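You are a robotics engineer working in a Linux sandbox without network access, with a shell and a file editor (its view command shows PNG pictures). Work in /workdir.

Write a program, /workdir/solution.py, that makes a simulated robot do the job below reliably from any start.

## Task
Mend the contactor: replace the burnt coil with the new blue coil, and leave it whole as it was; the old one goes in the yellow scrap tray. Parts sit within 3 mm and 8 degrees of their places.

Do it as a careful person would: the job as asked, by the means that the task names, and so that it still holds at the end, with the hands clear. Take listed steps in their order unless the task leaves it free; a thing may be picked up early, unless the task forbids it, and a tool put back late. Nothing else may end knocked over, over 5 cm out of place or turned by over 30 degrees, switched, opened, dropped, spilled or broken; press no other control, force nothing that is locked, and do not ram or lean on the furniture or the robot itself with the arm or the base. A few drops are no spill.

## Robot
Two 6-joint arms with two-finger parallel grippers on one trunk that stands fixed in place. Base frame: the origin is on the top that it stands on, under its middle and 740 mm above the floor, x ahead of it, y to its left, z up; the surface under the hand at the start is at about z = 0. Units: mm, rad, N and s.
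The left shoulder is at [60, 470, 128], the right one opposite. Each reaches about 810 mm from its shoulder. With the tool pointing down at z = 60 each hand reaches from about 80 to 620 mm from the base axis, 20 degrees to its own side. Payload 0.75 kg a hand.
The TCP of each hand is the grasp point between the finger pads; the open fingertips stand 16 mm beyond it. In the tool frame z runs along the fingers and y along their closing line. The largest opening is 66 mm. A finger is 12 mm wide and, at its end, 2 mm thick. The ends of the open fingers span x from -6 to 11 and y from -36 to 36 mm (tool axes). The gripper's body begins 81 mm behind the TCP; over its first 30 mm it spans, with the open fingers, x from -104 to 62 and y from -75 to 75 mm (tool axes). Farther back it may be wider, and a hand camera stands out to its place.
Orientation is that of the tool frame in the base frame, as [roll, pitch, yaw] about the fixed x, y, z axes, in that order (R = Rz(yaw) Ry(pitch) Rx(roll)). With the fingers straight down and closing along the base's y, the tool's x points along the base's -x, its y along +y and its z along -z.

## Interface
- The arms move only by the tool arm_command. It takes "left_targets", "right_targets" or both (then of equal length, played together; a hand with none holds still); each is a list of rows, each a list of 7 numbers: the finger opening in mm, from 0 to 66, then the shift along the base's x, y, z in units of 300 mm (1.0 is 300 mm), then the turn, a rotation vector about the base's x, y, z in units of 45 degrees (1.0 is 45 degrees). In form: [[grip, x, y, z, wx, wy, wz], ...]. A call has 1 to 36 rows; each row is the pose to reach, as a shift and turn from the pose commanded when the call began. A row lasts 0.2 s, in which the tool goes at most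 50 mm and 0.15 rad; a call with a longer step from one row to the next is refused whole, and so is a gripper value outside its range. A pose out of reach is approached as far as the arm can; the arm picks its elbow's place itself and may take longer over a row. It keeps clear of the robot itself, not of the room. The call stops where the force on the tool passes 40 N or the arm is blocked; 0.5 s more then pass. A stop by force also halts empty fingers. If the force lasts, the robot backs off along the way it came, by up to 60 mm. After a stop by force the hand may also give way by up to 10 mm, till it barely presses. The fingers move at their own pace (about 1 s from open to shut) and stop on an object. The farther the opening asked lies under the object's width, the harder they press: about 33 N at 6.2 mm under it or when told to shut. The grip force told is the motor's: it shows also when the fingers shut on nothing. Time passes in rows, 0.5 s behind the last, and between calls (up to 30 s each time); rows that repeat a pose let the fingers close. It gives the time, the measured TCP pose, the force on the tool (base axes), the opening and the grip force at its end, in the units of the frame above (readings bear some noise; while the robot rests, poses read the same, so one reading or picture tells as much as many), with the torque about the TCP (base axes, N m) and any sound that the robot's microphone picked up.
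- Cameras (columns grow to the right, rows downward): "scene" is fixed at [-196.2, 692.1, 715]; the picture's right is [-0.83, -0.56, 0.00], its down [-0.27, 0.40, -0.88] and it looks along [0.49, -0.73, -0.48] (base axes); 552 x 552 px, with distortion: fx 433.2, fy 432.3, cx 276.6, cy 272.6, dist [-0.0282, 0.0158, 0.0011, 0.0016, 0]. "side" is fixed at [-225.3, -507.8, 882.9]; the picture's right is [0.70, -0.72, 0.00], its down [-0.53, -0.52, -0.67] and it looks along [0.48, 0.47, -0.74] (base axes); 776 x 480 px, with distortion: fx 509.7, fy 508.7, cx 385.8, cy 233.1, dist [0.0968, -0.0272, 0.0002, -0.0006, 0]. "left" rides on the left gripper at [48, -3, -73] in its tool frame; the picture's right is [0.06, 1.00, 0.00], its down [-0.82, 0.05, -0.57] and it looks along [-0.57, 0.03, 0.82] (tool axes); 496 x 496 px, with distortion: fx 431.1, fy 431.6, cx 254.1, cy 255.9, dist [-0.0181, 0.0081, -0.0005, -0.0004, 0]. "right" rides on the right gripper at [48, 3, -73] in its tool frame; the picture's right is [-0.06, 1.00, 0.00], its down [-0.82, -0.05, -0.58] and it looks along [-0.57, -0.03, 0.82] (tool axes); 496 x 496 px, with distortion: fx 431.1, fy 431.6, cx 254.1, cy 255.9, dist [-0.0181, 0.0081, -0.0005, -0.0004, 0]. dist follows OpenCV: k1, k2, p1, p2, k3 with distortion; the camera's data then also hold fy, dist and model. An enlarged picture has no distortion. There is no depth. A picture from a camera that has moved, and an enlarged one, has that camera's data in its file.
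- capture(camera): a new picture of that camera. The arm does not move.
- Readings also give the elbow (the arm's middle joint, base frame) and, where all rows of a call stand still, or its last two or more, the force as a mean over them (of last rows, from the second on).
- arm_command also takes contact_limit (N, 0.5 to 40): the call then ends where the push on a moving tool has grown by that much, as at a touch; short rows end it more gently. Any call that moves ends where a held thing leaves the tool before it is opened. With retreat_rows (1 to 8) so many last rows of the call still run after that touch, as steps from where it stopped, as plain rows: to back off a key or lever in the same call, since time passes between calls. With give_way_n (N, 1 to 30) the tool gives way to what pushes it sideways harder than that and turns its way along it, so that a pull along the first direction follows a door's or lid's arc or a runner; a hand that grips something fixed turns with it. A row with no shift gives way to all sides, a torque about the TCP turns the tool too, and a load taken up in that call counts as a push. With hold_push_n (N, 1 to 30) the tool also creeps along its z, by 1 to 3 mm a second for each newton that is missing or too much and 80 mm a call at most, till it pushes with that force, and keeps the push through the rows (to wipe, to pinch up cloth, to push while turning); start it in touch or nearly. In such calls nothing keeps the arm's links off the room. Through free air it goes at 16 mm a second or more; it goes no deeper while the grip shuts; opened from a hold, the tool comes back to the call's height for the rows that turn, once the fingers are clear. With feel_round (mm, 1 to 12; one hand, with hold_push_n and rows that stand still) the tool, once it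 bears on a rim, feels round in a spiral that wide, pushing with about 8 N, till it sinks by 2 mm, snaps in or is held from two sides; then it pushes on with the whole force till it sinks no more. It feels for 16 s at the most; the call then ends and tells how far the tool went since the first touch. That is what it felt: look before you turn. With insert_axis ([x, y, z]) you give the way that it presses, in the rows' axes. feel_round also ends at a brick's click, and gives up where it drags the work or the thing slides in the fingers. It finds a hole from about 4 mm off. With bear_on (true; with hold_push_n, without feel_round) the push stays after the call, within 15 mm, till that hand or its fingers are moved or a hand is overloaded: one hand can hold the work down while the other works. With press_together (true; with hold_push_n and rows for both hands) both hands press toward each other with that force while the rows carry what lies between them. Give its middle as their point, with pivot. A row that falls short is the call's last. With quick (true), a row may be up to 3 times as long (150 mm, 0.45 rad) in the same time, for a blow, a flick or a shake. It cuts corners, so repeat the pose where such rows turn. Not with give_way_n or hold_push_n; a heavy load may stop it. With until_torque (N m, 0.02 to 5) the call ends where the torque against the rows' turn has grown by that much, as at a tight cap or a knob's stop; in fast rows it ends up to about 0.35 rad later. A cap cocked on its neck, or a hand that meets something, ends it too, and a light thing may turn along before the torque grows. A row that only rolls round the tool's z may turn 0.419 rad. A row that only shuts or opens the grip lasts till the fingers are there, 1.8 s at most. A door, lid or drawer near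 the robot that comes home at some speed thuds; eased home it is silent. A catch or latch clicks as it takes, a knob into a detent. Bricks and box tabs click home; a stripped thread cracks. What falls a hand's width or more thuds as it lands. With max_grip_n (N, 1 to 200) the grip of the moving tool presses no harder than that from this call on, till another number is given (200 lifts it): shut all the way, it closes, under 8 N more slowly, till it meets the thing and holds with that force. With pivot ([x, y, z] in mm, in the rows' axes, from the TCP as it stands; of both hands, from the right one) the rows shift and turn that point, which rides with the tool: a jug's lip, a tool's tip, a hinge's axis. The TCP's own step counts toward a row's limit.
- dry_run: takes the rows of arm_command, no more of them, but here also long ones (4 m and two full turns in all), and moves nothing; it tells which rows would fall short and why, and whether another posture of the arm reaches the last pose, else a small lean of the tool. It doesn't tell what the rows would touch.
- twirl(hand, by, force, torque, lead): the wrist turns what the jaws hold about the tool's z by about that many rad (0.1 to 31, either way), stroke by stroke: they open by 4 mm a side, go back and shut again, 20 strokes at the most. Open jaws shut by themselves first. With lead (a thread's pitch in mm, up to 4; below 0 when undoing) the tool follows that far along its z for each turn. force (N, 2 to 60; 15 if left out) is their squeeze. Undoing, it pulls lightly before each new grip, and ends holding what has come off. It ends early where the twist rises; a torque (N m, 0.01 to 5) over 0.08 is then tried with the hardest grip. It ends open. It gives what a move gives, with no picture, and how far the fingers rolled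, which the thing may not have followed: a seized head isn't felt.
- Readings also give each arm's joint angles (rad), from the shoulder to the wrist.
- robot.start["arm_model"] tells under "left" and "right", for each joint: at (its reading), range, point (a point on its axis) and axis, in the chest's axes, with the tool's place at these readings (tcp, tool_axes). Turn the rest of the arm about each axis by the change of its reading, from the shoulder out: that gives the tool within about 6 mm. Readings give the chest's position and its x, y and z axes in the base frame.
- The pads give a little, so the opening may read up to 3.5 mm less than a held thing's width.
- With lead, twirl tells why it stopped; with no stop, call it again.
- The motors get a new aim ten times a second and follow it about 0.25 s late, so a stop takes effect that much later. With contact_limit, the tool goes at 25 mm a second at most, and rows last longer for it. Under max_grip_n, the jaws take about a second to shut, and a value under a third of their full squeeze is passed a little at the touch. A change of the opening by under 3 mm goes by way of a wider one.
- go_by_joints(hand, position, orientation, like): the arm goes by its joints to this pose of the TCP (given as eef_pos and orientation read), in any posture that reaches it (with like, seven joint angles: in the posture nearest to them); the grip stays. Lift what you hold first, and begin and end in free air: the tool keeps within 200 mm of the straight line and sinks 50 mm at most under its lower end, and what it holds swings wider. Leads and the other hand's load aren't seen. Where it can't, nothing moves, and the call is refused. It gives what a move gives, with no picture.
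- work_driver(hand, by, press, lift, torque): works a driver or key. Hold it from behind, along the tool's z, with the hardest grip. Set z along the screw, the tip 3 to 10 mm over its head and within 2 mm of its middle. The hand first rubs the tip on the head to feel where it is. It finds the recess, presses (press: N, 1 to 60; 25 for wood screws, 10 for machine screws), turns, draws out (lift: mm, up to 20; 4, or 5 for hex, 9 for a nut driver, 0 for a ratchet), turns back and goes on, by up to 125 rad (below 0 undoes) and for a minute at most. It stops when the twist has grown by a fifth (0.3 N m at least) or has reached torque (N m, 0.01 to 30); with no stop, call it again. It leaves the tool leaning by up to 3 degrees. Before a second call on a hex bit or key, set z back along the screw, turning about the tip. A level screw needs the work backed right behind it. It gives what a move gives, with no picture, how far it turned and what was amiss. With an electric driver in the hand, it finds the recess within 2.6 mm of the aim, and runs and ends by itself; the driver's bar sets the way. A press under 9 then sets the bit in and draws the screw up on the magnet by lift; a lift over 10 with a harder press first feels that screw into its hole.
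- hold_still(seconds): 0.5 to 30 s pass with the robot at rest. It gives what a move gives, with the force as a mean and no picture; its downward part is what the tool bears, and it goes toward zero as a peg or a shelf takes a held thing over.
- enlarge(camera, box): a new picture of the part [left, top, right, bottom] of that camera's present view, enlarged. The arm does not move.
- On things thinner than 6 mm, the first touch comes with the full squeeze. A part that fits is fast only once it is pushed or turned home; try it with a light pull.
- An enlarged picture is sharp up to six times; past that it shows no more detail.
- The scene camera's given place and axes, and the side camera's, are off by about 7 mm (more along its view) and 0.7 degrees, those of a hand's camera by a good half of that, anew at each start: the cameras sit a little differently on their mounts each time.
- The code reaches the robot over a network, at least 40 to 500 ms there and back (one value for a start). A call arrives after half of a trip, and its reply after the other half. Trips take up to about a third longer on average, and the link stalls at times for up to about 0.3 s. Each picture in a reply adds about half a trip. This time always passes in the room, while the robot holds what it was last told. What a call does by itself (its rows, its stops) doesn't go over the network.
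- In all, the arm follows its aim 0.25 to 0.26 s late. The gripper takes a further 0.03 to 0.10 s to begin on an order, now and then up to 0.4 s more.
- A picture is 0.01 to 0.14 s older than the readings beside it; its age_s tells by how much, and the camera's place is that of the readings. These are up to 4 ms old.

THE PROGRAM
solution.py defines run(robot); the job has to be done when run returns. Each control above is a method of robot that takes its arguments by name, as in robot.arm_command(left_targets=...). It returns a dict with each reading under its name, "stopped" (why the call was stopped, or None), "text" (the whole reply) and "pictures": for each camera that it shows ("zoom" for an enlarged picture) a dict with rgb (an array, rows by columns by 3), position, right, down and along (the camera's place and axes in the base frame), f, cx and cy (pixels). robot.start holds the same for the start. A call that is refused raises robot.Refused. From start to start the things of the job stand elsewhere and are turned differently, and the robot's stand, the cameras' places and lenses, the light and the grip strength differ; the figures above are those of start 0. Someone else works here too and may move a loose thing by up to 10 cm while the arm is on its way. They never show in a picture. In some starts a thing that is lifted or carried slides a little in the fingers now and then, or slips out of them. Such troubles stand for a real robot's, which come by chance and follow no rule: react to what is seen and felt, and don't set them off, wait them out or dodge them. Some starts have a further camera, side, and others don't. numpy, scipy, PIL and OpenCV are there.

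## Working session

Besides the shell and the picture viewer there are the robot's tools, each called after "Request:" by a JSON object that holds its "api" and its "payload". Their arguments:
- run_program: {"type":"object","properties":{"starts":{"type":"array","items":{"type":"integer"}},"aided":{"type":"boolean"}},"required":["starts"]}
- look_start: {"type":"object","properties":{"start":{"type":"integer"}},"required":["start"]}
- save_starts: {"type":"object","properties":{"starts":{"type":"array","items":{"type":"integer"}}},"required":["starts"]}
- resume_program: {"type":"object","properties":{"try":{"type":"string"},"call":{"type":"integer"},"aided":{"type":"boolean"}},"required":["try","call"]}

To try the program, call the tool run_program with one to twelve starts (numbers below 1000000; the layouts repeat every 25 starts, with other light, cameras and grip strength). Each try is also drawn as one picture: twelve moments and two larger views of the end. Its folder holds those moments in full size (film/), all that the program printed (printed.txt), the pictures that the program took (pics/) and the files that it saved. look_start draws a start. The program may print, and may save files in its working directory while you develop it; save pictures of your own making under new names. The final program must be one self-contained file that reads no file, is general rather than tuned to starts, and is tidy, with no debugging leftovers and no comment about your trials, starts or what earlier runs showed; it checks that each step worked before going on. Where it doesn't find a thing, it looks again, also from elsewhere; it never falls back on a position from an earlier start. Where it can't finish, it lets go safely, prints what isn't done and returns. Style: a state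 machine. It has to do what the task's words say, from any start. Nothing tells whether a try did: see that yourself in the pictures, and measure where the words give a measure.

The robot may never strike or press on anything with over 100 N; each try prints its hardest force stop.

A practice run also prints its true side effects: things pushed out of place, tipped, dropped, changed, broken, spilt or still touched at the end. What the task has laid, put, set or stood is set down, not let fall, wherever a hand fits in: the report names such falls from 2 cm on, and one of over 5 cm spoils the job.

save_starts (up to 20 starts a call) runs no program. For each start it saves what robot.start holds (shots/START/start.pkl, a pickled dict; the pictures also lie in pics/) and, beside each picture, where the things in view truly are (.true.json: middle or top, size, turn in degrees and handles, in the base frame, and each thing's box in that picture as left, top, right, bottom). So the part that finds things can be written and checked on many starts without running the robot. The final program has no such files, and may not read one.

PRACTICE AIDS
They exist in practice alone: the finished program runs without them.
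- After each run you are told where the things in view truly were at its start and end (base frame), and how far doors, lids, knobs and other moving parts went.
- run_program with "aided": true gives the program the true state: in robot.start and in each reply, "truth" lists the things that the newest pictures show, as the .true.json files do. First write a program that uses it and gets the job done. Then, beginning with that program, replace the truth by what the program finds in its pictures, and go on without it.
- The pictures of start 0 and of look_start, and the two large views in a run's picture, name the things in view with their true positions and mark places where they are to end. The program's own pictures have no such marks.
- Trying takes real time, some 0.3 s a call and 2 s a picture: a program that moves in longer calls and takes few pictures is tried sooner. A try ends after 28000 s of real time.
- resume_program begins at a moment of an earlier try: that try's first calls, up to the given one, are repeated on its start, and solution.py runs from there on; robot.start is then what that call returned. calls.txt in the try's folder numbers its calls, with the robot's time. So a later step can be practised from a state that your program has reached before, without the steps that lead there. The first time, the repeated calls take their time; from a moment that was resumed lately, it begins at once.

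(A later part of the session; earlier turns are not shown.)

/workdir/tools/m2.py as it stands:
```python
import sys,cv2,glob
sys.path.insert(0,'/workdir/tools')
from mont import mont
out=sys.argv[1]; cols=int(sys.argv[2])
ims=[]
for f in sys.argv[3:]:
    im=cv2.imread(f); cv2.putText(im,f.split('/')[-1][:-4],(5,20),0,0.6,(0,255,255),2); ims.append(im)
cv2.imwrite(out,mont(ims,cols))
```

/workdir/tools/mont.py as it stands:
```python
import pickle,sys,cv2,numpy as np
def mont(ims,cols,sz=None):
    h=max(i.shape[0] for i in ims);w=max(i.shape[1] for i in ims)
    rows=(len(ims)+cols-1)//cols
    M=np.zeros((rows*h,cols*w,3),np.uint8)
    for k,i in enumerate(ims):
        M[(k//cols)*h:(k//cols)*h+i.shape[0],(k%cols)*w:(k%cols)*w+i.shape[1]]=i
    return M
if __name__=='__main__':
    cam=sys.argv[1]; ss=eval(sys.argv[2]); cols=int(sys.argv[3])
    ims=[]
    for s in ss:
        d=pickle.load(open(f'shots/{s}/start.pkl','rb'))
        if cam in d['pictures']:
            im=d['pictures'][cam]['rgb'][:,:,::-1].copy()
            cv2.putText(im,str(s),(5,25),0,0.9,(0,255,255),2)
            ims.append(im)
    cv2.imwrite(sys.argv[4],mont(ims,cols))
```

View /workdir/view/a.png

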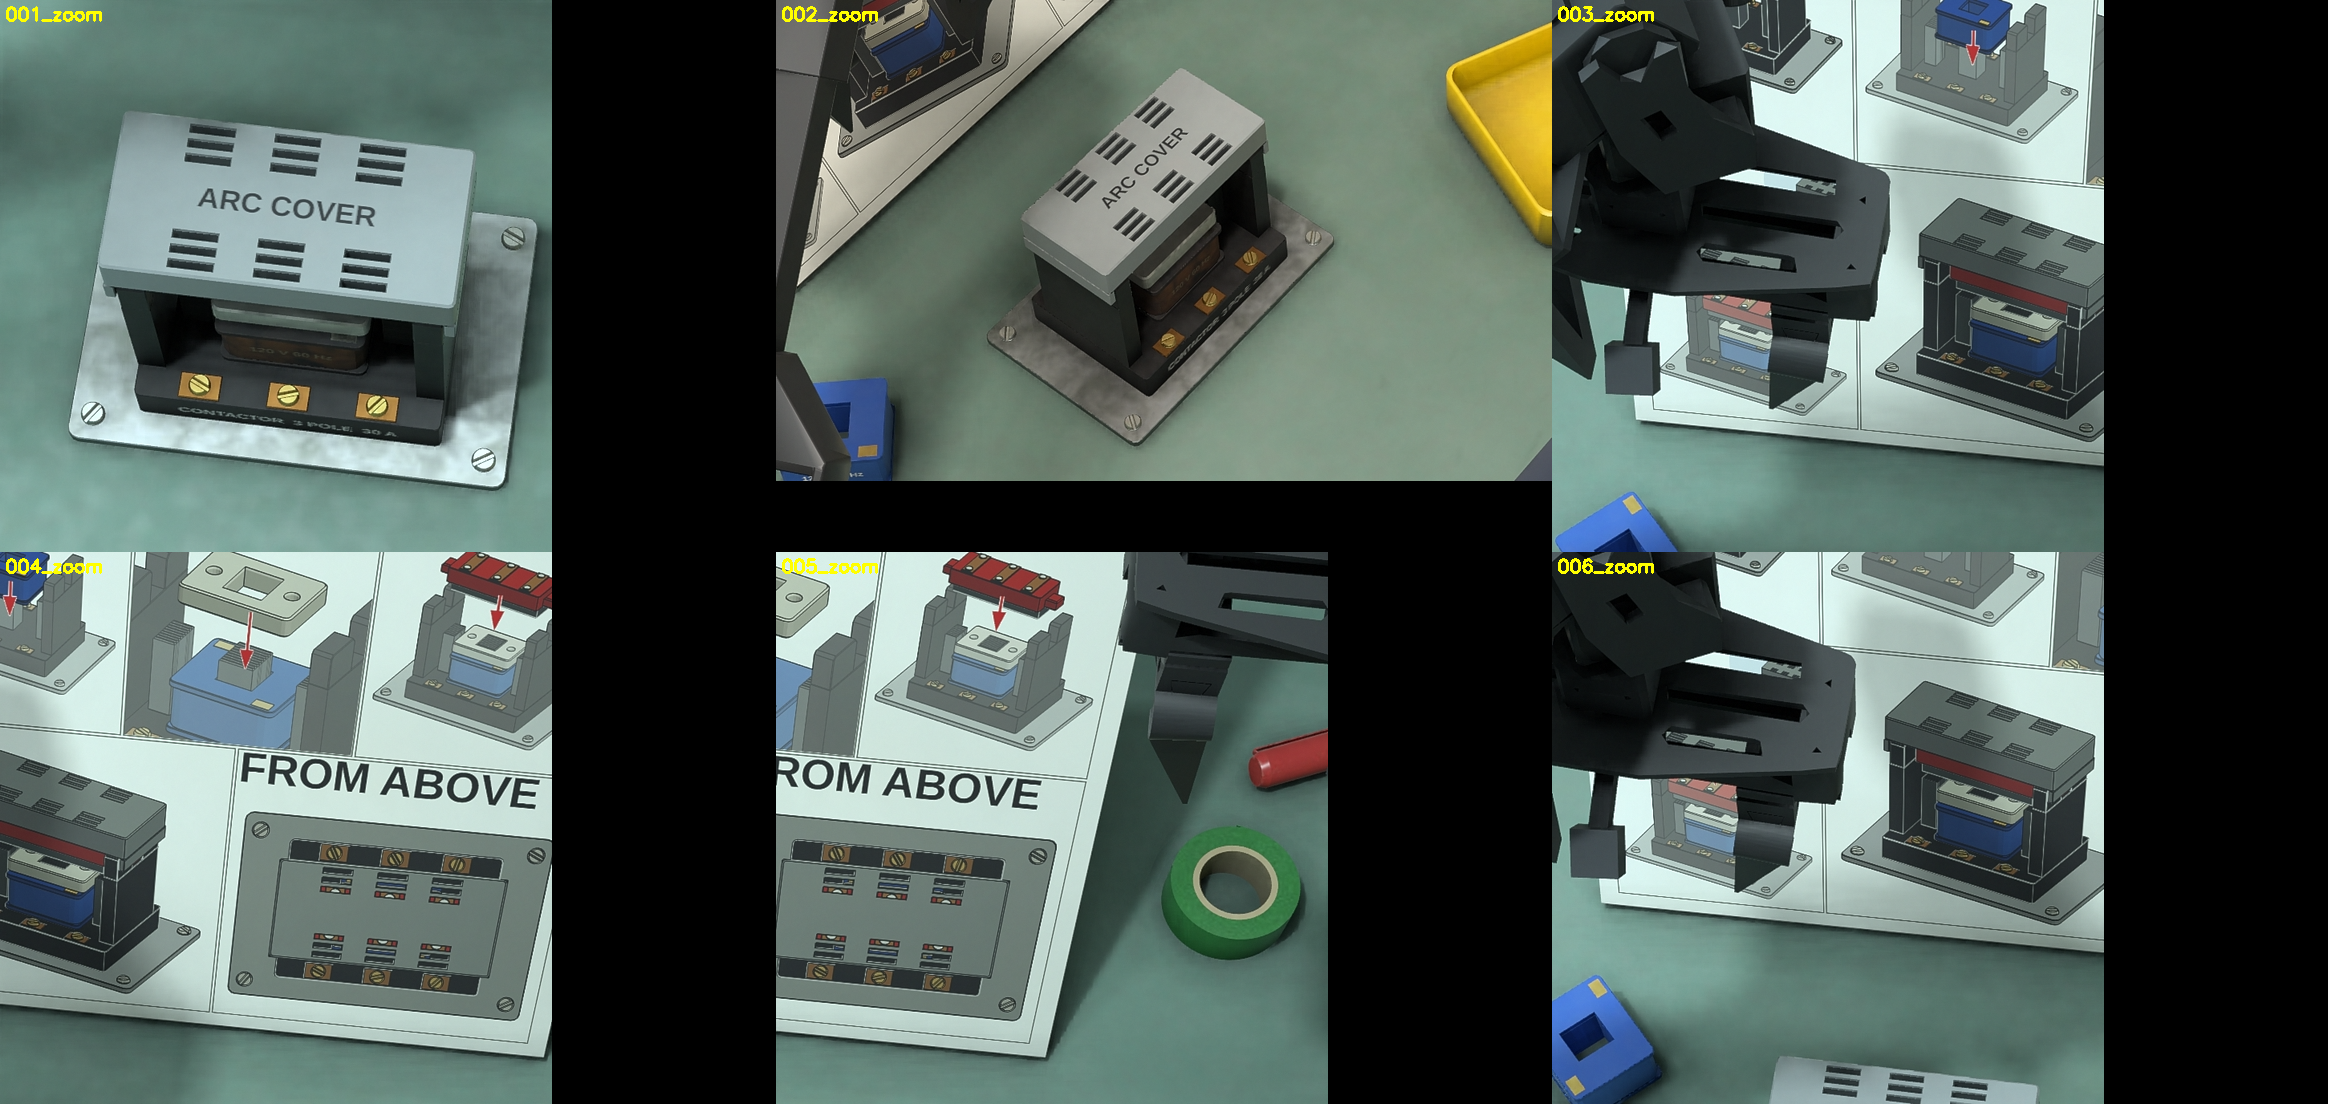

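```bash
cd /workdir; cat > solution.py <<'E'
import numpy as np, cv2
def run(robot):
    for b in ([420,70,540,200],[480,100,600,200],[530,140,640,240],[410,130,530,230],[450,180,590,290],[340,225,460,325]):
        r=robot.enlarge(camera='side',box=b)
E
```

```text
(no output)
```

Request:
{"api": "run_program", "payload": {"starts": [0]}}

```text
start 0: the program ran to its end; ended at 1 s after 6 calls; force stops 0; side effects: none; picture: runs/004_start0/film.png
truly, at the start (base frame, mm): new blue coil middle [359.0, -128.0, 13.0], turned 43.0 degrees; white coil retainer middle [250.0, -70.0, 51.0], turned -90.0 degrees; grey arc cover middle [250.0, -70.0, 90.0], turned -90.0 degrees; burnt coil middle [250.0, -70.0, 33.0], turned -90.0 degrees; scrap tray top [130.0, -291.0, 4.0], turned -55.0 degrees; clear fuse cover middle [320.0, 330.0, 18.0], turned -90.0 degrees; leaflet middle [554.0, 510.0, 133.0], turned -90.0 degrees; green fuse middle [220.0, 317.0, 15.0], turned -90.0 degrees; clear fuse cover middle [320.0, 270.0, 18.0], turned -90.0 degrees; insulating tape middle [495.0, -400.0, 10.0], turned 90.0 degrees; red fuse middle [220.0, 271.0, 15.0], turned -90.0 degrees; yellow scrap tray middle [130.0, -291.0, 15.0], turned -55.0 degrees; clear fuse cover middle [320.0, 210.0, 18.0], turned -90.0 degrees; green fuse middle [220.0, 225.0, 15.0], turned -90.0 degrees; marker pen middle [595.0, -470.0, 9.0], turned 115.0 degrees
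truly, at the end (base frame, mm): new blue coil middle [359.0, -128.0, 13.0], turned 43.0 degrees; white coil retainer middle [250.0, -70.0, 51.0], turned -90.0 degrees; grey arc cover middle [250.0, -70.0, 90.0], turned -90.0 degrees; burnt coil middle [250.0, -70.0, 33.0], turned -90.0 degrees; scrap tray top [130.0, -291.0, 4.0], turned -55.0 degrees; clear fuse cover middle [320.0, 330.0, 18.0], turned -90.0 degrees; leaflet middle [554.0, 510.0, 133.0], turned -90.0 degrees; green fuse middle [220.0, 317.0, 15.0], turned -90.0 degrees; clear fuse cover middle [320.0, 270.0, 18.0], turned -90.0 degrees; insulating tape middle [495.0, -400.0, 10.0], turned 90.0 degrees; red fuse middle [220.0, 271.0, 15.0], turned -90.0 degrees; yellow scrap tray middle [130.0, -291.0, 15.0], turned -55.0 degrees; clear fuse cover middle [320.0, 210.0, 18.0], turned -90.0 degrees; green fuse middle [220.0, 225.0, 15.0], turned -90.0 degrees; marker pen middle [595.0, -470.0, 9.0], turned 115.0 degrees
```

```bash
cd /workdir; python3 tools/m2.py view/a.png 2 runs/004_start0/pics/*zoom*.png
```

```text
(no output)
```

View /workdir/view/a.png

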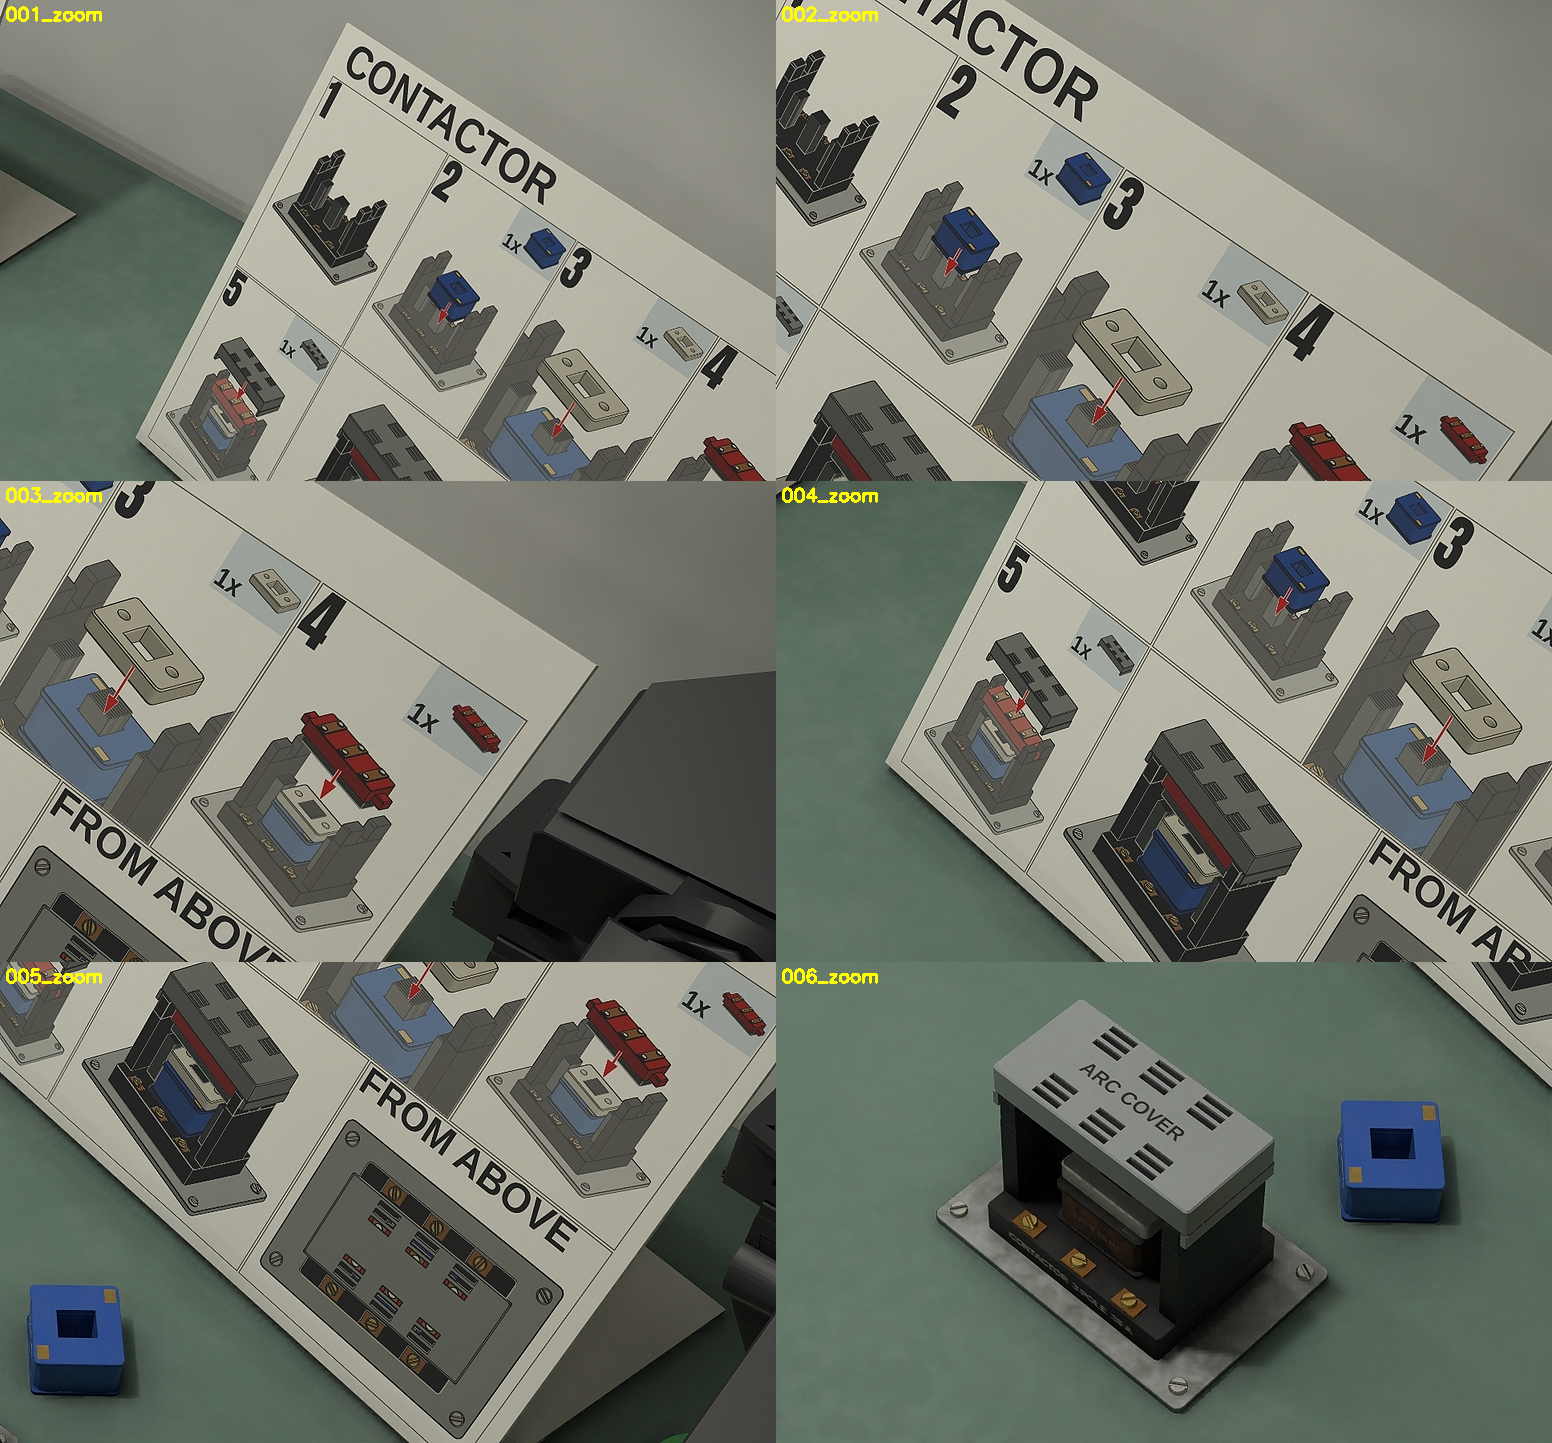

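```bash
cd /workdir; mkdir -p dev; cat > dev/base.py <<'E'
import numpy as np, cv2, pickle, time
from scipy.spatial.transform import Rotation as Rot
np.set_printoptions(precision=2,suppress=True,linewidth=200)
LOG=[]
def pose(r,h):
    T=np.eye(4); T[:3,:3]=Rot.from_euler('xyz',r[h+'_orientation']).as_matrix(); T[:3,3]=r[h+'_eef_pos']; return T
def down(yaw,p):
    # yaw: direction in which the camera looks (tool -x)
    T=np.eye(4); c,s=np.cos(yaw),np.sin(yaw)
    T[:3,:3]=np.array([[-c,-s,0],[-s,c,0],[0,0,-1]]).T; T[:3,3]=p; return T
class Dev:
    def __init__(s,robot):
        s.robot=robot; s.r=robot.start; s.grip={'left':66,'right':66}
        s.cmd={h:pose(s.r,h) for h in ('left','right')}
    def log(s,kind,r,**kw):
        d={k:v for k,v in r.items() if k!='pictures'}
        d['kind']=kind; d.update(kw); d['cmd']={h:c.copy() for h,c in s.cmd.items()}
        LOG.append(d)
    def rel(s,h,dp,dr,grip=None,step=30,hold=0,**kw):
        if grip is not None: s.grip[h]=grip
        n=int(max(1,np.ceil(np.linalg.norm(dp)/step),np.ceil(np.linalg.norm(dr)/0.13)))
        rows=[[float(s.grip[h])]+list(np.array(dp)*k/n/300)+list(np.array(dr)*k/n/(np.pi/4)) for k in range(1,n+1)]
        rows+= [rows[-1]]*hold
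        r=s.robot.arm_command(**{h+'_targets':[[float(v) for v in x] for x in rows]},**kw)
        s.cmd[h][:3,3]+=dp; s.cmd[h][:3,:3]=Rot.from_rotvec(dr).as_matrix()@s.cmd[h][:3,:3]
        s.r=r; s.log('move',r,h=h,dp=np.array(dp),dr=np.array(dr)); 
        if r['stopped']: print('STOP',r['stopped'])
        return r
    def err(s,h,T):
        M=pose(s.r,h); return T[:3,3]-M[:3,3], Rot.from_matrix(T[:3,:3]@M[:3,:3].T).as_rotvec()
    def go(s,h,T,it=1,**kw):
        for i in range(it):
            dp,dr=s.err(h,T); s.rel(h,dp,dr,**kw)
            dp,dr=s.err(h,T); print('  go',i,'err',dp,np.degrees(dr),'F',s.r[h+'_ft_force'],'t',s.r['t'])
    def cap(s,cam,tag=''):
        r=s.robot.capture(camera=cam); s.log('cap',s.r,pic=r['pictures'][cam],cam=cam,tag=tag,truth=r.get('truth')); return r
    def zoom(s,cam,box,tag=''):
        r=s.robot.enlarge(camera=cam,box=[int(b) for b in box]); s.log('cap',s.r,pic=r['pictures']['zoom'],cam=cam,tag=tag,box=box,truth=r.get('truth')); return r
    def save(s): pickle.dump(LOG,open('log.pkl','wb'))
def proj(p,P):
    d=np.array(P,float)-p['position']
    z=d@p['along']; return np.array([p['cx']+p['f']*(d@p['right'])/z,p['cy']+p['f']*(d@p['down'])/z])
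E
cat > dev/e1.py <<'E'
def run(robot):
    d=Dev(robot); h='right'
    t0=time.time()
    d.go(h,down(np.pi/2,[250,-150,250]))
    print(d.r['text']); print(d.r.keys(), list(d.r['pictures'].keys()), time.time()-t0)
    d.go(h,down(np.pi/2,[250,-150,250]),it=3)
    r=d.cap(h); print(r['text'], r.keys())
    d.go(h,down(np.pi/2,[250,-130,170]),it=4); d.cap(h)
    d.go(h,down(np.pi/2,[250,-70,150]),it=4); d.cap(h)
    d.go(h,down(np.pi/2,[250,-70,130]),it=4); d.cap(h)
    for ax in range(3):
        for sgn in (1,-1):
            for k in range(8):
                dp=np.zeros(3); dp[ax]=sgn*1.5
                d.rel(h,dp,np.zeros(3)); M=pose(d.r,h)
                print(ax,sgn,'cmd',d.cmd[h][:3,3],'meas',M[:3,3],d.r[h+'_joint angles'],d.r[h+'_ft_force'])
    r=robot.hold_still(seconds=5); print(r['text'])
    d.save()
E
cat dev/base.py dev/e1.py > solution.py
```

```text
(no output)
```

Request:
{"api": "run_program", "payload": {"starts": [0], "aided": true}}

```text
start 0: the program ran to its end; ended at 61 s after 69 calls; force stops 0; side effects: none; picture: runs/005_start0/film.png
truly, at the start (base frame, mm): new blue coil middle [359.0, -128.0, 13.0], turned 43.0 degrees; white coil retainer middle [250.0, -70.0, 51.0], turned -90.0 degrees; grey arc cover middle [250.0, -70.0, 90.0], turned -90.0 degrees; burnt coil middle [250.0, -70.0, 33.0], turned -90.0 degrees; scrap tray top [130.0, -291.0, 4.0], turned -55.0 degrees; clear fuse cover middle [320.0, 330.0, 18.0], turned -90.0 degrees; leaflet middle [554.0, 510.0, 133.0], turned -90.0 degrees; green fuse middle [220.0, 317.0, 15.0], turned -90.0 degrees; clear fuse cover middle [320.0, 270.0, 18.0], turned -90.0 degrees; insulating tape middle [495.0, -400.0, 10.0], turned 90.0 degrees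; red fuse middle [220.0, 271.0, 15.0], turned -90.0 degrees; yellow scrap tray middle [130.0, -291.0, 15.0], turned -55.0 degrees; clear fuse cover middle [320.0, 210.0, 18.0], turned -90.0 degrees; green fuse middle [220.0, 225.0, 15.0], turned -90.0 degrees; marker pen middle [595.0, -470.0, 9.0], turned 115.0 degrees
truly, at the end (base frame, mm): new blue coil middle [359.0, -128.0, 13.0], turned 43.0 degrees; white coil retainer middle [250.0, -70.0, 51.0], turned -90.0 degrees; red armature middle [250.0, -70.0, 72.0], turned -90.0 degrees; grey arc cover middle [250.0, -70.0, 90.0], turned -90.0 degrees; burnt coil middle [250.0, -70.0, 33.0], turned -90.0 degrees; scrap tray top [130.0, -291.0, 4.0], turned -55.0 degrees; yellow scrap tray middle [130.0, -291.0, 15.0], turned -55.0 degrees; leaflet middle [553.0, -125.0, 133.0], turned -100.0 degrees; clear fuse cover middle [320.0, 210.0, 18.0], turned -90.0 degrees; green fuse middle [220.0, 225.0, 15.0], turned -90.0 degrees; clear fuse cover middle [320.0, 330.0, 18.0], turned -90.0 degrees; leaflet middle [554.0, 510.0, 133.0], turned -90.0 degrees; green fuse middle [220.0, 317.0, 15.0], turned -90.0 degrees; red fuse middle [220.0, 271.0, 15.0], turned -90.0 degrees; clear fuse cover middle [320.0, 270.0, 18.0], turned -90.0 degrees; insulating tape middle [495.0, -400.0, 10.0], turned 90.0 degrees
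8.8 -70.3 119.6] [1.129, 0.347, 0.0, 1.463, 0.002, 1.37, -0.443] [0.1, 0.4, -2.4]
2 1 cmd [251.5 -68.6 135.1] meas [248.8 -70.4 119.9] [1.129, 0.346, 0.0, 1.463, 0.002, 1.372, -0.443] [0.5, 0.7, -2.6]
2 1 cmd [251.5 -68.6 136.6] meas [248.5 -71.4 121.5] [1.127, 0.344, 0.0, 1.461, 0.002, 1.377, -0.445] [0.1, 1.6, -3.5]
2 1 cmd [251.5 -68.6 138.1] meas [248.8 -71.  123.5] [1.127, 0.342, 0.0, 1.454, 0.002, 1.384, -0.445] [-0.6, 0.3, -3.3]
2 1 cmd [251.5 -68.6 139.6] meas [248.9 -70.9 125.2] [1.127, 0.342, 0.0, 1.45, 0.002, 1.389, -0.445] [0.0, 1.3, -2.3]
2 1 cmd [251.5 -68.6 141.1] meas [249.2 -70.2 126.9] [1.127, 0.342, 0.0, 1.445, 0.002, 1.395, -0.445] [-0.1, 0.6, -2.0]
2 1 cmd [251.5 -68.6 142.6] meas [249.4 -70.4 127.3] [1.127, 0.342, 0.0, 1.443, 0.002, 1.395, -0.445] [1.0, 1.9, -1.7]
2 -1 cmd [251.5 -68.6 141.1] meas [249.5 -70.4 127.6] [1.127, 0.34, 0.0, 1.443, 0.002, 1.395, -0.445] [1.2, 3.0, -2.2]
2 -1 cmd [251.5 -68.6 139.6] meas [249.5 -70.4 127.9] [1.127, 0.34, 0.0, 1.443, 0.002, 1.395, -0.445] [0.6, 2.9, -0.5]
2 -1 cmd [251.5 -68.6 138.1] meas [249.7 -69.9 127.3] [1.127, 0.34, 0.0, 1.445, 0.002, 1.389, -0.445] [2.8, 6.3, 1.6]
2 -1 cmd [251.5 -68.6 136.6] meas [249.9 -69.5 127.3] [1.127, 0.34, 0.0, 1.445, 0.002, 1.386, -0.445] [1.5, 4.4, 0.1]
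2 -1 cmd [251.5 -68.6 135.1] meas [249.7 -70.  125.8] [1.127, 0.34, 0.0, 1.452, 0.002, 1.381, -0.445] [1.9, 5.6, 0.9]
2 -1 cmd [251.5 -68.6 133.6] meas [250.  -69.2 125.8] [1.127, 0.339, 0.0, 1.452, 0.002, 1.377, -0.445] [2.0, 4.2, 0.4]
2 -1 cmd [251.5 -68.6 132.1] meas [250.1 -69.2 124.8] [1.127, 0.339, 0.0, 1.456, 0.002, 1.372, -0.445] [1.4, 3.6, 0.8]
2 -1 cmd [251.5 -68.6 130.6] meas [250.1 -69.5 123.8] [1.127, 0.339, 0.0, 1.459, 0.002, 1.368, -0.445] [2.2, 3.4, 1.0]
t: 61.3
left_eef_pos: [301.0, 470.1, 324.7]
left_orientation: [-3.141, -0.012, 3.138]
left_ft_force: [-0.6, -0.7, -0.2]
left_mean force: [0.0, 0.14, -0.02]
left_moment: [0.02, -0.01, 0.01]
left_opening: 65.9
left_grip_force: 0.0
left_joint angles: [0.0, -0.333, 0.0, 1.588, 0.0, 1.901, -0.003]
left_elbow: [21.0, 470.4, 433.2]
right_eef_pos: [250.1, -69.7, 123.8]
right_orientation: [3.13, -0.019, -1.571]
right_ft_force: [0.8, 1.8, 0.8]
right_mean force: [1.15, 2.2, 0.32]
right_moment: [-0.05, 0.04, -0.02]
right_opening: 66.1
right_grip_force: 0.1
right_joint angles: [1.126, 0.339, 0.0, 1.461, 0.002, 1.367, -0.445]
right_elbow: [126.0, -327.8, 391.0]
chest position: [0.1, 0.0, 127.9]
chest axes: [[1.0, 0.0, 0.0], [0.0, 1.0, 0.0], [0.0, 0.0, 1.0]]
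```

```bash
cd /workdir; d=$(ls -d runs/* | tail -1); ls $d $d/pics; cat $d/printed.txt
```

```text
runs/005_start0:
calls.txt
film
film.png
log.pkl
pics
printed.txt
solution.py

runs/005_start0/pics:
000_left.json
000_left.png
000_right.json
000_right.png
000_scene.json
000_scene.png
000_side.json
000_side.png
006_right.json
006_right.png
011_right.json
011_right.png
017_right.json
017_right.png
023_right.json
023_right.png
  go 0 err [-0.3  3.7  2.4] [ 0.11 -0.38  0.3 ] F [-1.5, -2.5, -2.8] t 3.3
t: 3.3
left_eef_pos: [300.8, 470.0, 325.0]
left_orientation: [3.14, -0.012, 3.138]
left_ft_force: [0.1, -0.5, -0.3]
left_moment: [0.01, 0.07, 0.0]
left_opening: 65.9
left_grip_force: 0.1
left_joint angles: [0.002, -0.333, 0.0, 1.587, -0.002, 1.901, -0.003]
left_elbow: [21.0, 470.4, 433.2]
right_eef_pos: [250.3, -153.7, 247.6]
right_orientation: [3.135, -0.002, -1.576]
right_ft_force: [-1.5, -2.5, -2.8]
right_moment: [-0.04, 0.08, 0.0]
right_opening: 66.1
right_grip_force: 0.0
right_joint angles: [1.026, 0.038, 0.0, 1.459, 0.005, 1.649, -0.539]
right_elbow: [95.4, -410.0, 422.5]
right joints allow a turn about the tool's z of: [3.491, -2.443]
chest position: [0.1, 0.0, 127.9]
chest axes: [[1.0, 0.0, 0.0], [0.0, 1.0, 0.0], [0.0, 0.0, 1.0]]
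dict_keys(['stopped', 'text', 't', 'left_eef_pos', 'left_orientation', 'left_ft_force', 'left_moment', 'left_opening', 'left_grip_force', 'left_joint angles', 'left_elbow', 'right_eef_pos', 'right_orientation', 'right_ft_force', 'right_moment', 'right_opening', 'right_grip_force', 'right_joint angles', 'right_elbow', "right joints allow a turn about the tool's z of", 'chest position', 'chest axes', 'truth', 'pictures']) [] 1.5260980129241943
  go 0 err [-0.6 -1.2  0.4] [-0.17 -0.32 -0.1 ] F [-1.6, -3.3, -1.5] t 4.2
  go 1 err [-0.4 -1.3  0.3] [-0.11 -0.03 -0.1 ] F [-1.0, -0.6, -0.5] t 5.0
  go 2 err [ 0.  -1.7  0.2] [ 0.11  0.32 -0.1 ] F [1.4, 2.2, 1.1] t 5.8
taken dict_keys(['stopped', 'text', 'taken', 'truth', 'pictures'])
  go 0 err [ 0.3  2.7 -4.9] [-0.    0.32 -0.1 ] F [0.5, 0.0, 1.4] t 7.1
  go 1 err [ 0.  -0.6  0. ] [-0.    0.32 -0.1 ] F [0.9, 0.6, 2.2] t 7.9
  go 2 err [ 1.  -1.   1.1] [0.   0.03 0.01] F [0.5, -1.9, 0.0] t 8.7
  go 3 err [ 1.1 -0.9  1.2] [-0.    0.03 -0.1 ] F [-0.6, -1.7, 0.0] t 9.5
  go 0 err [-1.1  3.4  3.2] [-0.12 -0.49  0.3 ] F [-2.1, -4.7, -1.6] t 10.9
  go 1 err [ 0.9 -0.9 -0.6] [ 0.06 -0.21 -0.22] F [-2.0, -3.9, -1.6] t 11.7
  go 2 err [ 0.8 -1.  -0.6] [ 0.11 -0.21  0.01] F [-0.6, -1.4, 0.4] t 12.5
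  go 3 err [ 0.2 -1.3 -0.4] [-0.   -0.09  0.01] F [0.6, 1.2, 1.9] t 13.3
  go 0 err [-0.6  0.2 -3.7] [-0.11  0.43 -0.1 ] F [0.0, 0.6, 1.4] t 14.3
  go 1 err [-0.2  0.7  0. ] [-0.23  0.38  0.13] F [1.1, 0.2, 1.3] t 15.1
  go 2 err [0.4 0.6 2. ] [-0.11  0.03  0.01] F [-1.0, -1.6, 1.4] t 15.9
  go 3 err [0.6 0.9 2.3] [ 0.29 -0.09  0.01] F [-2.2, -3.9, -1.2] t 16.7
0 1 cmd [253.  -68.6 130.6] meas [250.8 -70.8 127.9] [1.124, 0.323, 0.0, 1.47, 0.0, 1.358, -0.449] [-2.4, -3.8, -1.1]
0 1 cmd [254.5 -68.6 130.6] meas [252.  -71.1 127.9] [1.122, 0.323, 0.0, 1.47, 0.0, 1.358, -0.45] [-2.5, -4.1, -1.3]
0 1 cmd [256.  -68.6 130.6] meas [253.8 -71.  128.8] [1.119, 0.326, 0.0, 1.463, 0.0, 1.361, -0.454] [-2.1, -3.3, -0.3]
0 1 cmd [257.5 -68.6 130.6] meas [255.1 -71.4 128.7] [1.115, 0.326, 0.0, 1.463, 0.0, 1.363, -0.456] [-2.1, -4.4, -2.4]
0 1 cmd [259.  -68.6 130.6] meas [257.3 -71.2 128.4] [1.112, 0.33, 0.0, 1.457, 0.0, 1.363, -0.461] [-2.8, -4.5, -1.5]
0 1 cmd [260.5 -68.6 130.6] meas [258.  -70.8 128. ] [1.11, 0.333, 0.0, 1.454, 0.0, 1.363, -0.463] [-1.8, -4.8, -0.6]
0 1 cmd [262.  -68.6 130.6] meas [259.4 -70.9 128.4] [1.108, 0.335, 0.0, 1.45, 0.0, 1.367, -0.464] [-2.6, -5.0, -1.0]
0 1 cmd [263.5 -68.6 130.6] meas [260.4 -71.1 128.1] [1.105, 0.337, 0.0, 1.449, 0.0, 1.367, -0.466] [-3.0, -4.8, -1.6]
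0 -1 cmd [262.  -68.6 130.6] meas [260.5 -71.  128.1] [1.105, 0.337, 0.0, 1.449, 0.0, 1.367, -0.466] [-1.5, -3.0, -0.8]
0 -1 cmd [260.5 -68.6 130.6] meas [260.2 -71.3 128.2] [1.105, 0.337, 0.0, 1.449, 0.0, 1.368, -0.466] [-1.9, -3.9, -1.5]
0 -1 cmd [259.  -68.6 130.6] meas [258.7 -71.1 128.1] [1.108, 0.337, 0.0, 1.447, 0.002, 1.372, -0.463] [-0.9, -0.5, 0.7]
0 -1 cmd [257.5 -68.6 130.6] meas [258.3 -70.9 128. ] [1.108, 0.337, 0.0, 1.447, 0.002, 1.372, -0.461] [-0.4, 0.3, -0.1]
0 -1 cmd [256.  -68.6 130.6] meas [257.3 -70.4 128. ] [1.112, 0.337, 0.0, 1.449, 0.002, 1.372, -0.457] [1.2, 2.1, 0.9]
0 -1 cmd [254.5 -68.6 130.6] meas [254.3 -69.9 126.7] [1.117, 0.337, 0.0, 1.452, 0.002, 1.37, -0.452] [1.7, 2.0, 0.8]
0 -1 cmd [253.  -68.6 130.6] meas [253.1 -70.1 125.7] [1.121, 0.337, 0.0, 1.456, 0.002, 1.368, -0.45] [1.1, 3.8, 1.3]
0 -1 cmd [251.5 -68.6 130.6] meas [252.7 -70.3 125.4] [1.121, 0.337, 0.0, 1.457, 0.002, 1.368, -0.45] [2.3, 2.1, 1.2]
1 1 cmd [251.5 -67.1 130.6] meas [251.1 -69.4 125.3] [1.126, 0.337, 0.0, 1.457, 0.002, 1.368, -0.447] [0.6, 0.8, 0.3]
1 1 cmd [251.5 -65.6 130.6] meas [251.  -69.3 125.4] [1.126, 0.337, 0.0, 1.457, 0.002, 1.368, -0.447] [-1.1, -2.6, -0.7]
1 1 cmd [251.5 -64.1 130.6] meas [250.8 -67.5 127.6] [1.127, 0.337, 0.0, 1.45, 0.002, 1.368, -0.445] [-1.3, -4.2, -1.0]
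1 1 cmd [251.5 -62.6 130.6] meas [250.5 -66.7 127.7] [1.129, 0.339, 0.0, 1.447, 0.002, 1.37, -0.443] [-2.1, -4.4, -0.8]
1 1 cmd [251.5 -61.1 130.6] meas [251.2 -65.3 128. ] [1.129, 0.342, 0.0, 1.44, 0.002, 1.374, -0.442] [-2.1, -3.6, -0.9]
1 1 cmd [251.5 -59.6 130.6] meas [251.3 -63.  127.7] [1.131, 0.349, 0.0, 1.429, 0.002, 1.375, -0.44] [-2.8, -5.2, -0.7]
1 1 cmd [251.5 -58.1 130.6] meas [251.3 -61.8 127.7] [1.133, 0.353, 0.0, 1.424, 0.002, 1.377, -0.438] [-1.9, -4.1, -1.6]
1 1 cmd [251.5 -56.6 130.6] meas [251.  -59.9 127.9] [1.134, 0.36, 0.0, 1.414, 0.002, 1.382, -0.436] [-2.4, -4.0, -0.2]
1 -1 cmd [251.5 -58.1 130.6] meas [251.  -59.8 127.9] [1.134, 0.36, 0.0, 1.412, 0.002, 1.382, -0.436] [0.7, -0.9, -0.4]
1 -1 cmd [251.5 -59.6 130.6] meas [250.7 -60.3 126.9] [1.134, 0.36, 0.0, 1.415, 0.002, 1.382, -0.436] [1.3, 2.5, 1.0]
1 -1 cmd [251.5 -61.1 130.6] meas [250.2 -61.7 125.4] [1.134, 0.36, 0.0, 1.421, 0.002, 1.382, -0.436] [1.5, 3.6, 1.8]
1 -1 cmd [251.5 -62.6 130.6] meas [249.3 -63.1 122.8] [1.134, 0.36, 0.0, 1.431, 0.002, 1.379, -0.438] [1.9, 4.0, 0.9]
1 -1 cmd [251.5 -64.1 130.6] meas [249.2 -64.5 121.2] [1.133, 0.36, 0.0, 1.436, 0.002, 1.375, -0.438] [1.0, 5.1, 0.8]
1 -1 cmd [251.5 -65.6 130.6] meas [248.7 -65.9 119. ] [1.133, 0.36, 0.0, 1.445, 0.002, 1.372, -0.44] [3.2, 6.5, -0.3]
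1 -1 cmd [251.5 -67.1 130.6] meas [248.5 -67.2 119.4] [1.133, 0.354, 0.0, 1.452, 0.002, 1.37, -0.44] [3.1, 6.2, 0.4]
1 -1 cmd [251.5 -68.6 130.6] meas [248.7 -69.1 119. ] [1.129, 0.347, 0.0, 1.463, 0.002, 1.367, -0.443] [3.3, 5.6, 0.0]
2 1 cmd [251.5 -68.6 132.1] meas [248.6 -69.2 119.2] [1.129, 0.347, 0.0, 1.463, 0.002, 1.365, -0.443] [1.9, 4.7, -1.4]
2 1 cmd [251.5 -68.6 133.6] meas [248.8 -70.3 119.6] [1.129, 0.347, 0.0, 1.463, 0.002, 1.37, -0.443] [0.1, 0.4, -2.4]
2 1 cmd [251.5 -68.6 135.1] meas [248.8 -70.4 119.9] [1.129, 0.346, 0.0, 1.463, 0.002, 1.372, -0.443] [0.5, 0.7, -2.6]
2 1 cmd [251.5 -68.6 136.6] meas [248.5 -71.4 121.5] [1.127, 0.344, 0.0, 1.461, 0.002, 1.377, -0.445] [0.1, 1.6, -3.5]
2 1 cmd [251.5 -68.6 138.1] meas [248.8 -71.  123.5] [1.127, 0.342, 0.0, 1.454, 0.002, 1.384, -0.445] [-0.6, 0.3, -3.3]
2 1 cmd [251.5 -68.6 139.6] meas [248.9 -70.9 125.2] [1.127, 0.342, 0.0, 1.45, 0.002, 1.389, -0.445] [0.0, 1.3, -2.3]
2 1 cmd [251.5 -68.6 141.1] meas [249.2 -70.2 126.9] [1.127, 0.342, 0.0, 1.445, 0.002, 1.395, -0.445] [-0.1, 0.6, -2.0]
2 1 cmd [251.5 -68.6 142.6] meas [249.4 -70.4 127.3] [1.127, 0.342, 0.0, 1.443, 0.002, 1.395, -0.445] [1.0, 1.9, -1.7]
2 -1 cmd [251.5 -68.6 141.1] meas [249.5 -70.4 127.6] [1.127, 0.34, 0.0, 1.443, 0.002, 1.395, -0.445] [1.2, 3.0, -2.2]
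2 -1 cmd [251.5 -68.6 139.6] meas [249.5 -70.4 127.9] [1.127, 0.34, 0.0, 1.443, 0.002, 1.395, -0.445] [0.6, 2.9, -0.5]
2 -1 cmd [251.5 -68.6 138.1] meas [249.7 -69.9 127.3] [1.127, 0.34, 0.0, 1.445, 0.002, 1.389, -0.445] [2.8, 6.3, 1.6]
2 -1 cmd [251.5 -68.6 136.6] meas [249.9 -69.5 127.3] [1.127, 0.34, 0.0, 1.445, 0.002, 1.386, -0.445] [1.5, 4.4, 0.1]
2 -1 cmd [251.5 -68.6 135.1] meas [249.7 -70.  125.8] [1.127, 0.34, 0.0, 1.452, 0.002, 1.381, -0.445] [1.9, 5.6, 0.9]
2 -1 cmd [251.5 -68.6 133.6] meas [250.  -69.2 125.8] [1.127, 0.339, 0.0, 1.452, 0.002, 1.377, -0.445] [2.0, 4.2, 0.4]
2 -1 cmd [251.5 -68.6 132.1] meas [250.1 -69.2 124.8] [1.127, 0.339, 0.0, 1.456, 0.002, 1.372, -0.445] [1.4, 3.6, 0.8]
2 -1 cmd [251.5 -68.6 130.6] meas [250.1 -69.5 123.8] [1.127, 0.339, 0.0, 1.459, 0.002, 1.368, -0.445] [2.2, 3.4, 1.0]
t: 61.3
left_eef_pos: [301.0, 470.1, 324.7]
left_orientation: [-3.141, -0.012, 3.138]
left_ft_force: [-0.6, -0.7, -0.2]
left_mean force: [0.0, 0.14, -0.02]
left_moment: [0.02, -0.01, 0.01]
left_opening: 65.9
left_grip_force: 0.0
left_joint angles: [0.0, -0.333, 0.0, 1.588, 0.0, 1.901, -0.003]
left_elbow: [21.0, 470.4, 433.2]
right_eef_pos: [250.1, -69.7, 123.8]
right_orientation: [3.13, -0.019, -1.571]
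right_ft_force: [0.8, 1.8, 0.8]
right_mean force: [1.15, 2.2, 0.32]
right_moment: [-0.05, 0.04, -0.02]
right_opening: 66.1
right_grip_force: 0.1
right_joint angles: [1.126, 0.339, 0.0, 1.461, 0.002, 1.367, -0.445]
right_elbow: [126.0, -327.8, 391.0]
chest position: [0.1, 0.0, 127.9]
chest axes: [[1.0, 0.0, 0.0], [0.0, 1.0, 0.0], [0.0, 0.0, 1.0]]
```

```bash
cd /workdir; python3 tools/m2.py view/a.png 2 runs/005_start0/pics/0[012][1-9]_right.png
```

```text
(no output)
```

View /workdir/view/a.png

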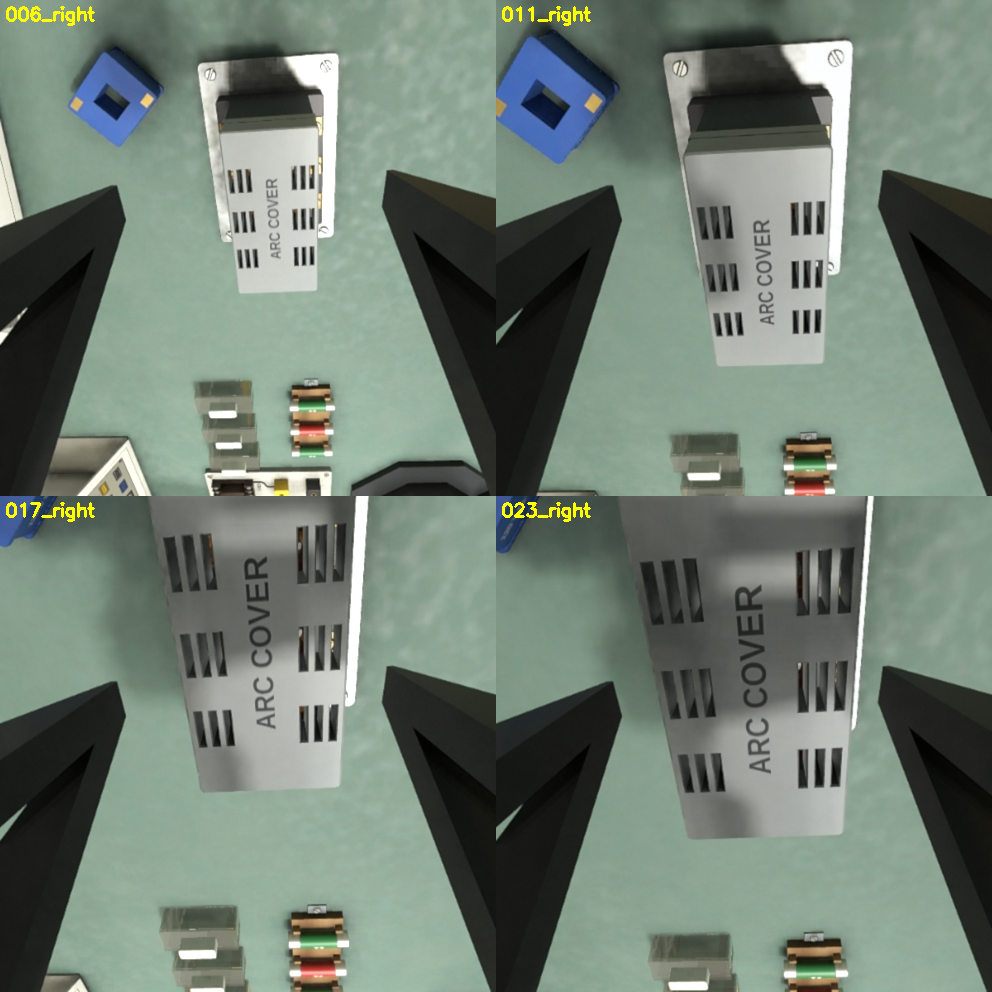

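View /workdir/runs/005_start0/film.png

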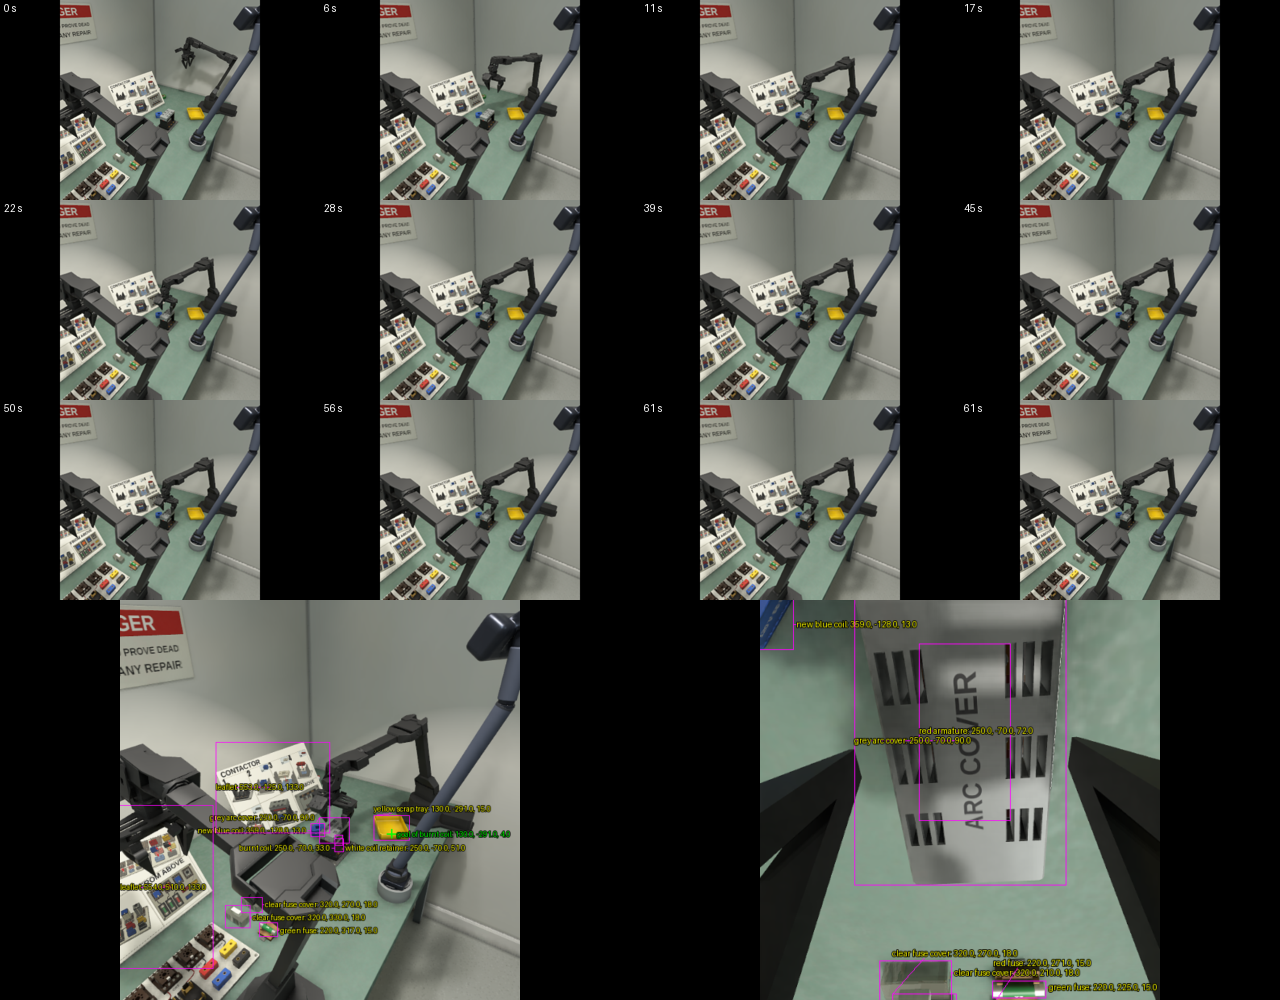

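```bash
cd /workdir; cat > tools/t1.py <<'E'
import pickle,numpy as np,cv2
from scipy.spatial.transform import Rotation as Rot
np.set_printoptions(precision=2,suppress=True,linewidth=200)
L=pickle.load(open('runs/005_start0/log.pkl','rb'))
caps=[l for l in L if l['kind']=='cap']
def K(p): return np.array([[p['f'],0,p['cx']],[0,p.get('fy',p['f']),p['cy']],[0,0,1]])
obs={0:[(221,131),(316,127),(318,290),(239,293)],1:[(684-496,154),(832-496,147),(824-496,362),(717-496,366)]}
P=np.array([[277,-126,102],[223,-126,102],[223,-14,102],[277,-14,102]],float)
for k,o in obs.items():
    p=caps[k]['pic']
    R=np.array([p['right'],p['down'],p['along']]); t=-R@p['position']
    uv,_=cv2.projectPoints(P,cv2.Rodrigues(R)[0],t,K(p),p['dist'])
    print(uv.reshape(-1,2),o)
    ok,rv,tv=cv2.solvePnP(P,np.array(o,float),K(p),p['dist'],cv2.Rodrigues(R)[0].copy(),t.copy().reshape(3,1),True)
    R2=cv2.Rodrigues(rv)[0]; print('pos',(-R2.T@tv).ravel(),p['position'],np.degrees(Rot.from_matrix(R2.T@R).as_rotvec()))
print(caps[0]['truth'])
E
python3 tools/t1.py | cut -c1-600
```

```text
[[205.24 123.61]
 [310.27 117.74]
 [307.62 288.02]
 [226.02 291.37]] [(221, 131), (316, 127), (318, 290), (239, 293)]
pos [ 237.08 -187.28  347.86] [ 246.1 -195.7  322.8] [-4.6  -3.03 -1.25]
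[[170.1  144.42]
 [331.9  135.42]
 [321.13 363.66]
 [209.27 367.97]] [(188, 154), (336, 147), (328, 362), (221, 366)]
pos [ 245.62 -180.68  253.78] [ 245.8 -176.6  241.5] [-1.52 -1.16 -0.53]
[{'name': 'new blue coil', 'centre': [359.0, -128.0, 13.0], 'size': [50.0, 44.0, 26.0], 'yaw': 43.0, 'tilt': 0, 'foot_top_z': [0.0, 26.0]}, {'name': 'white coil retainer', 'centre': [250.0, -70.0, 51.0], 'size': [52.0, 36.0, 9.0], 'yaw': -90.0, 'tilt': 0, 'foot_top_z': [46.0, 55.0]}, {'name': 'red armature', 'centre': [250.0, -70.0, 72.0], 'size': [102.0, 32.0, 24.0], 'yaw': -90.0, 'tilt': 0, 'foot_top_z': [60.0, 84.0]}, {'name': 'grey arc cover', 'centre': [250.0, -70.0, 90.0], 'size': [112.0, 54.0, 24.0], 'yaw': -90.0, 'tilt': 0, 'foot_top_z': [78.0, 102.0]}, {'name': 'burnt coil', 'centre':
```

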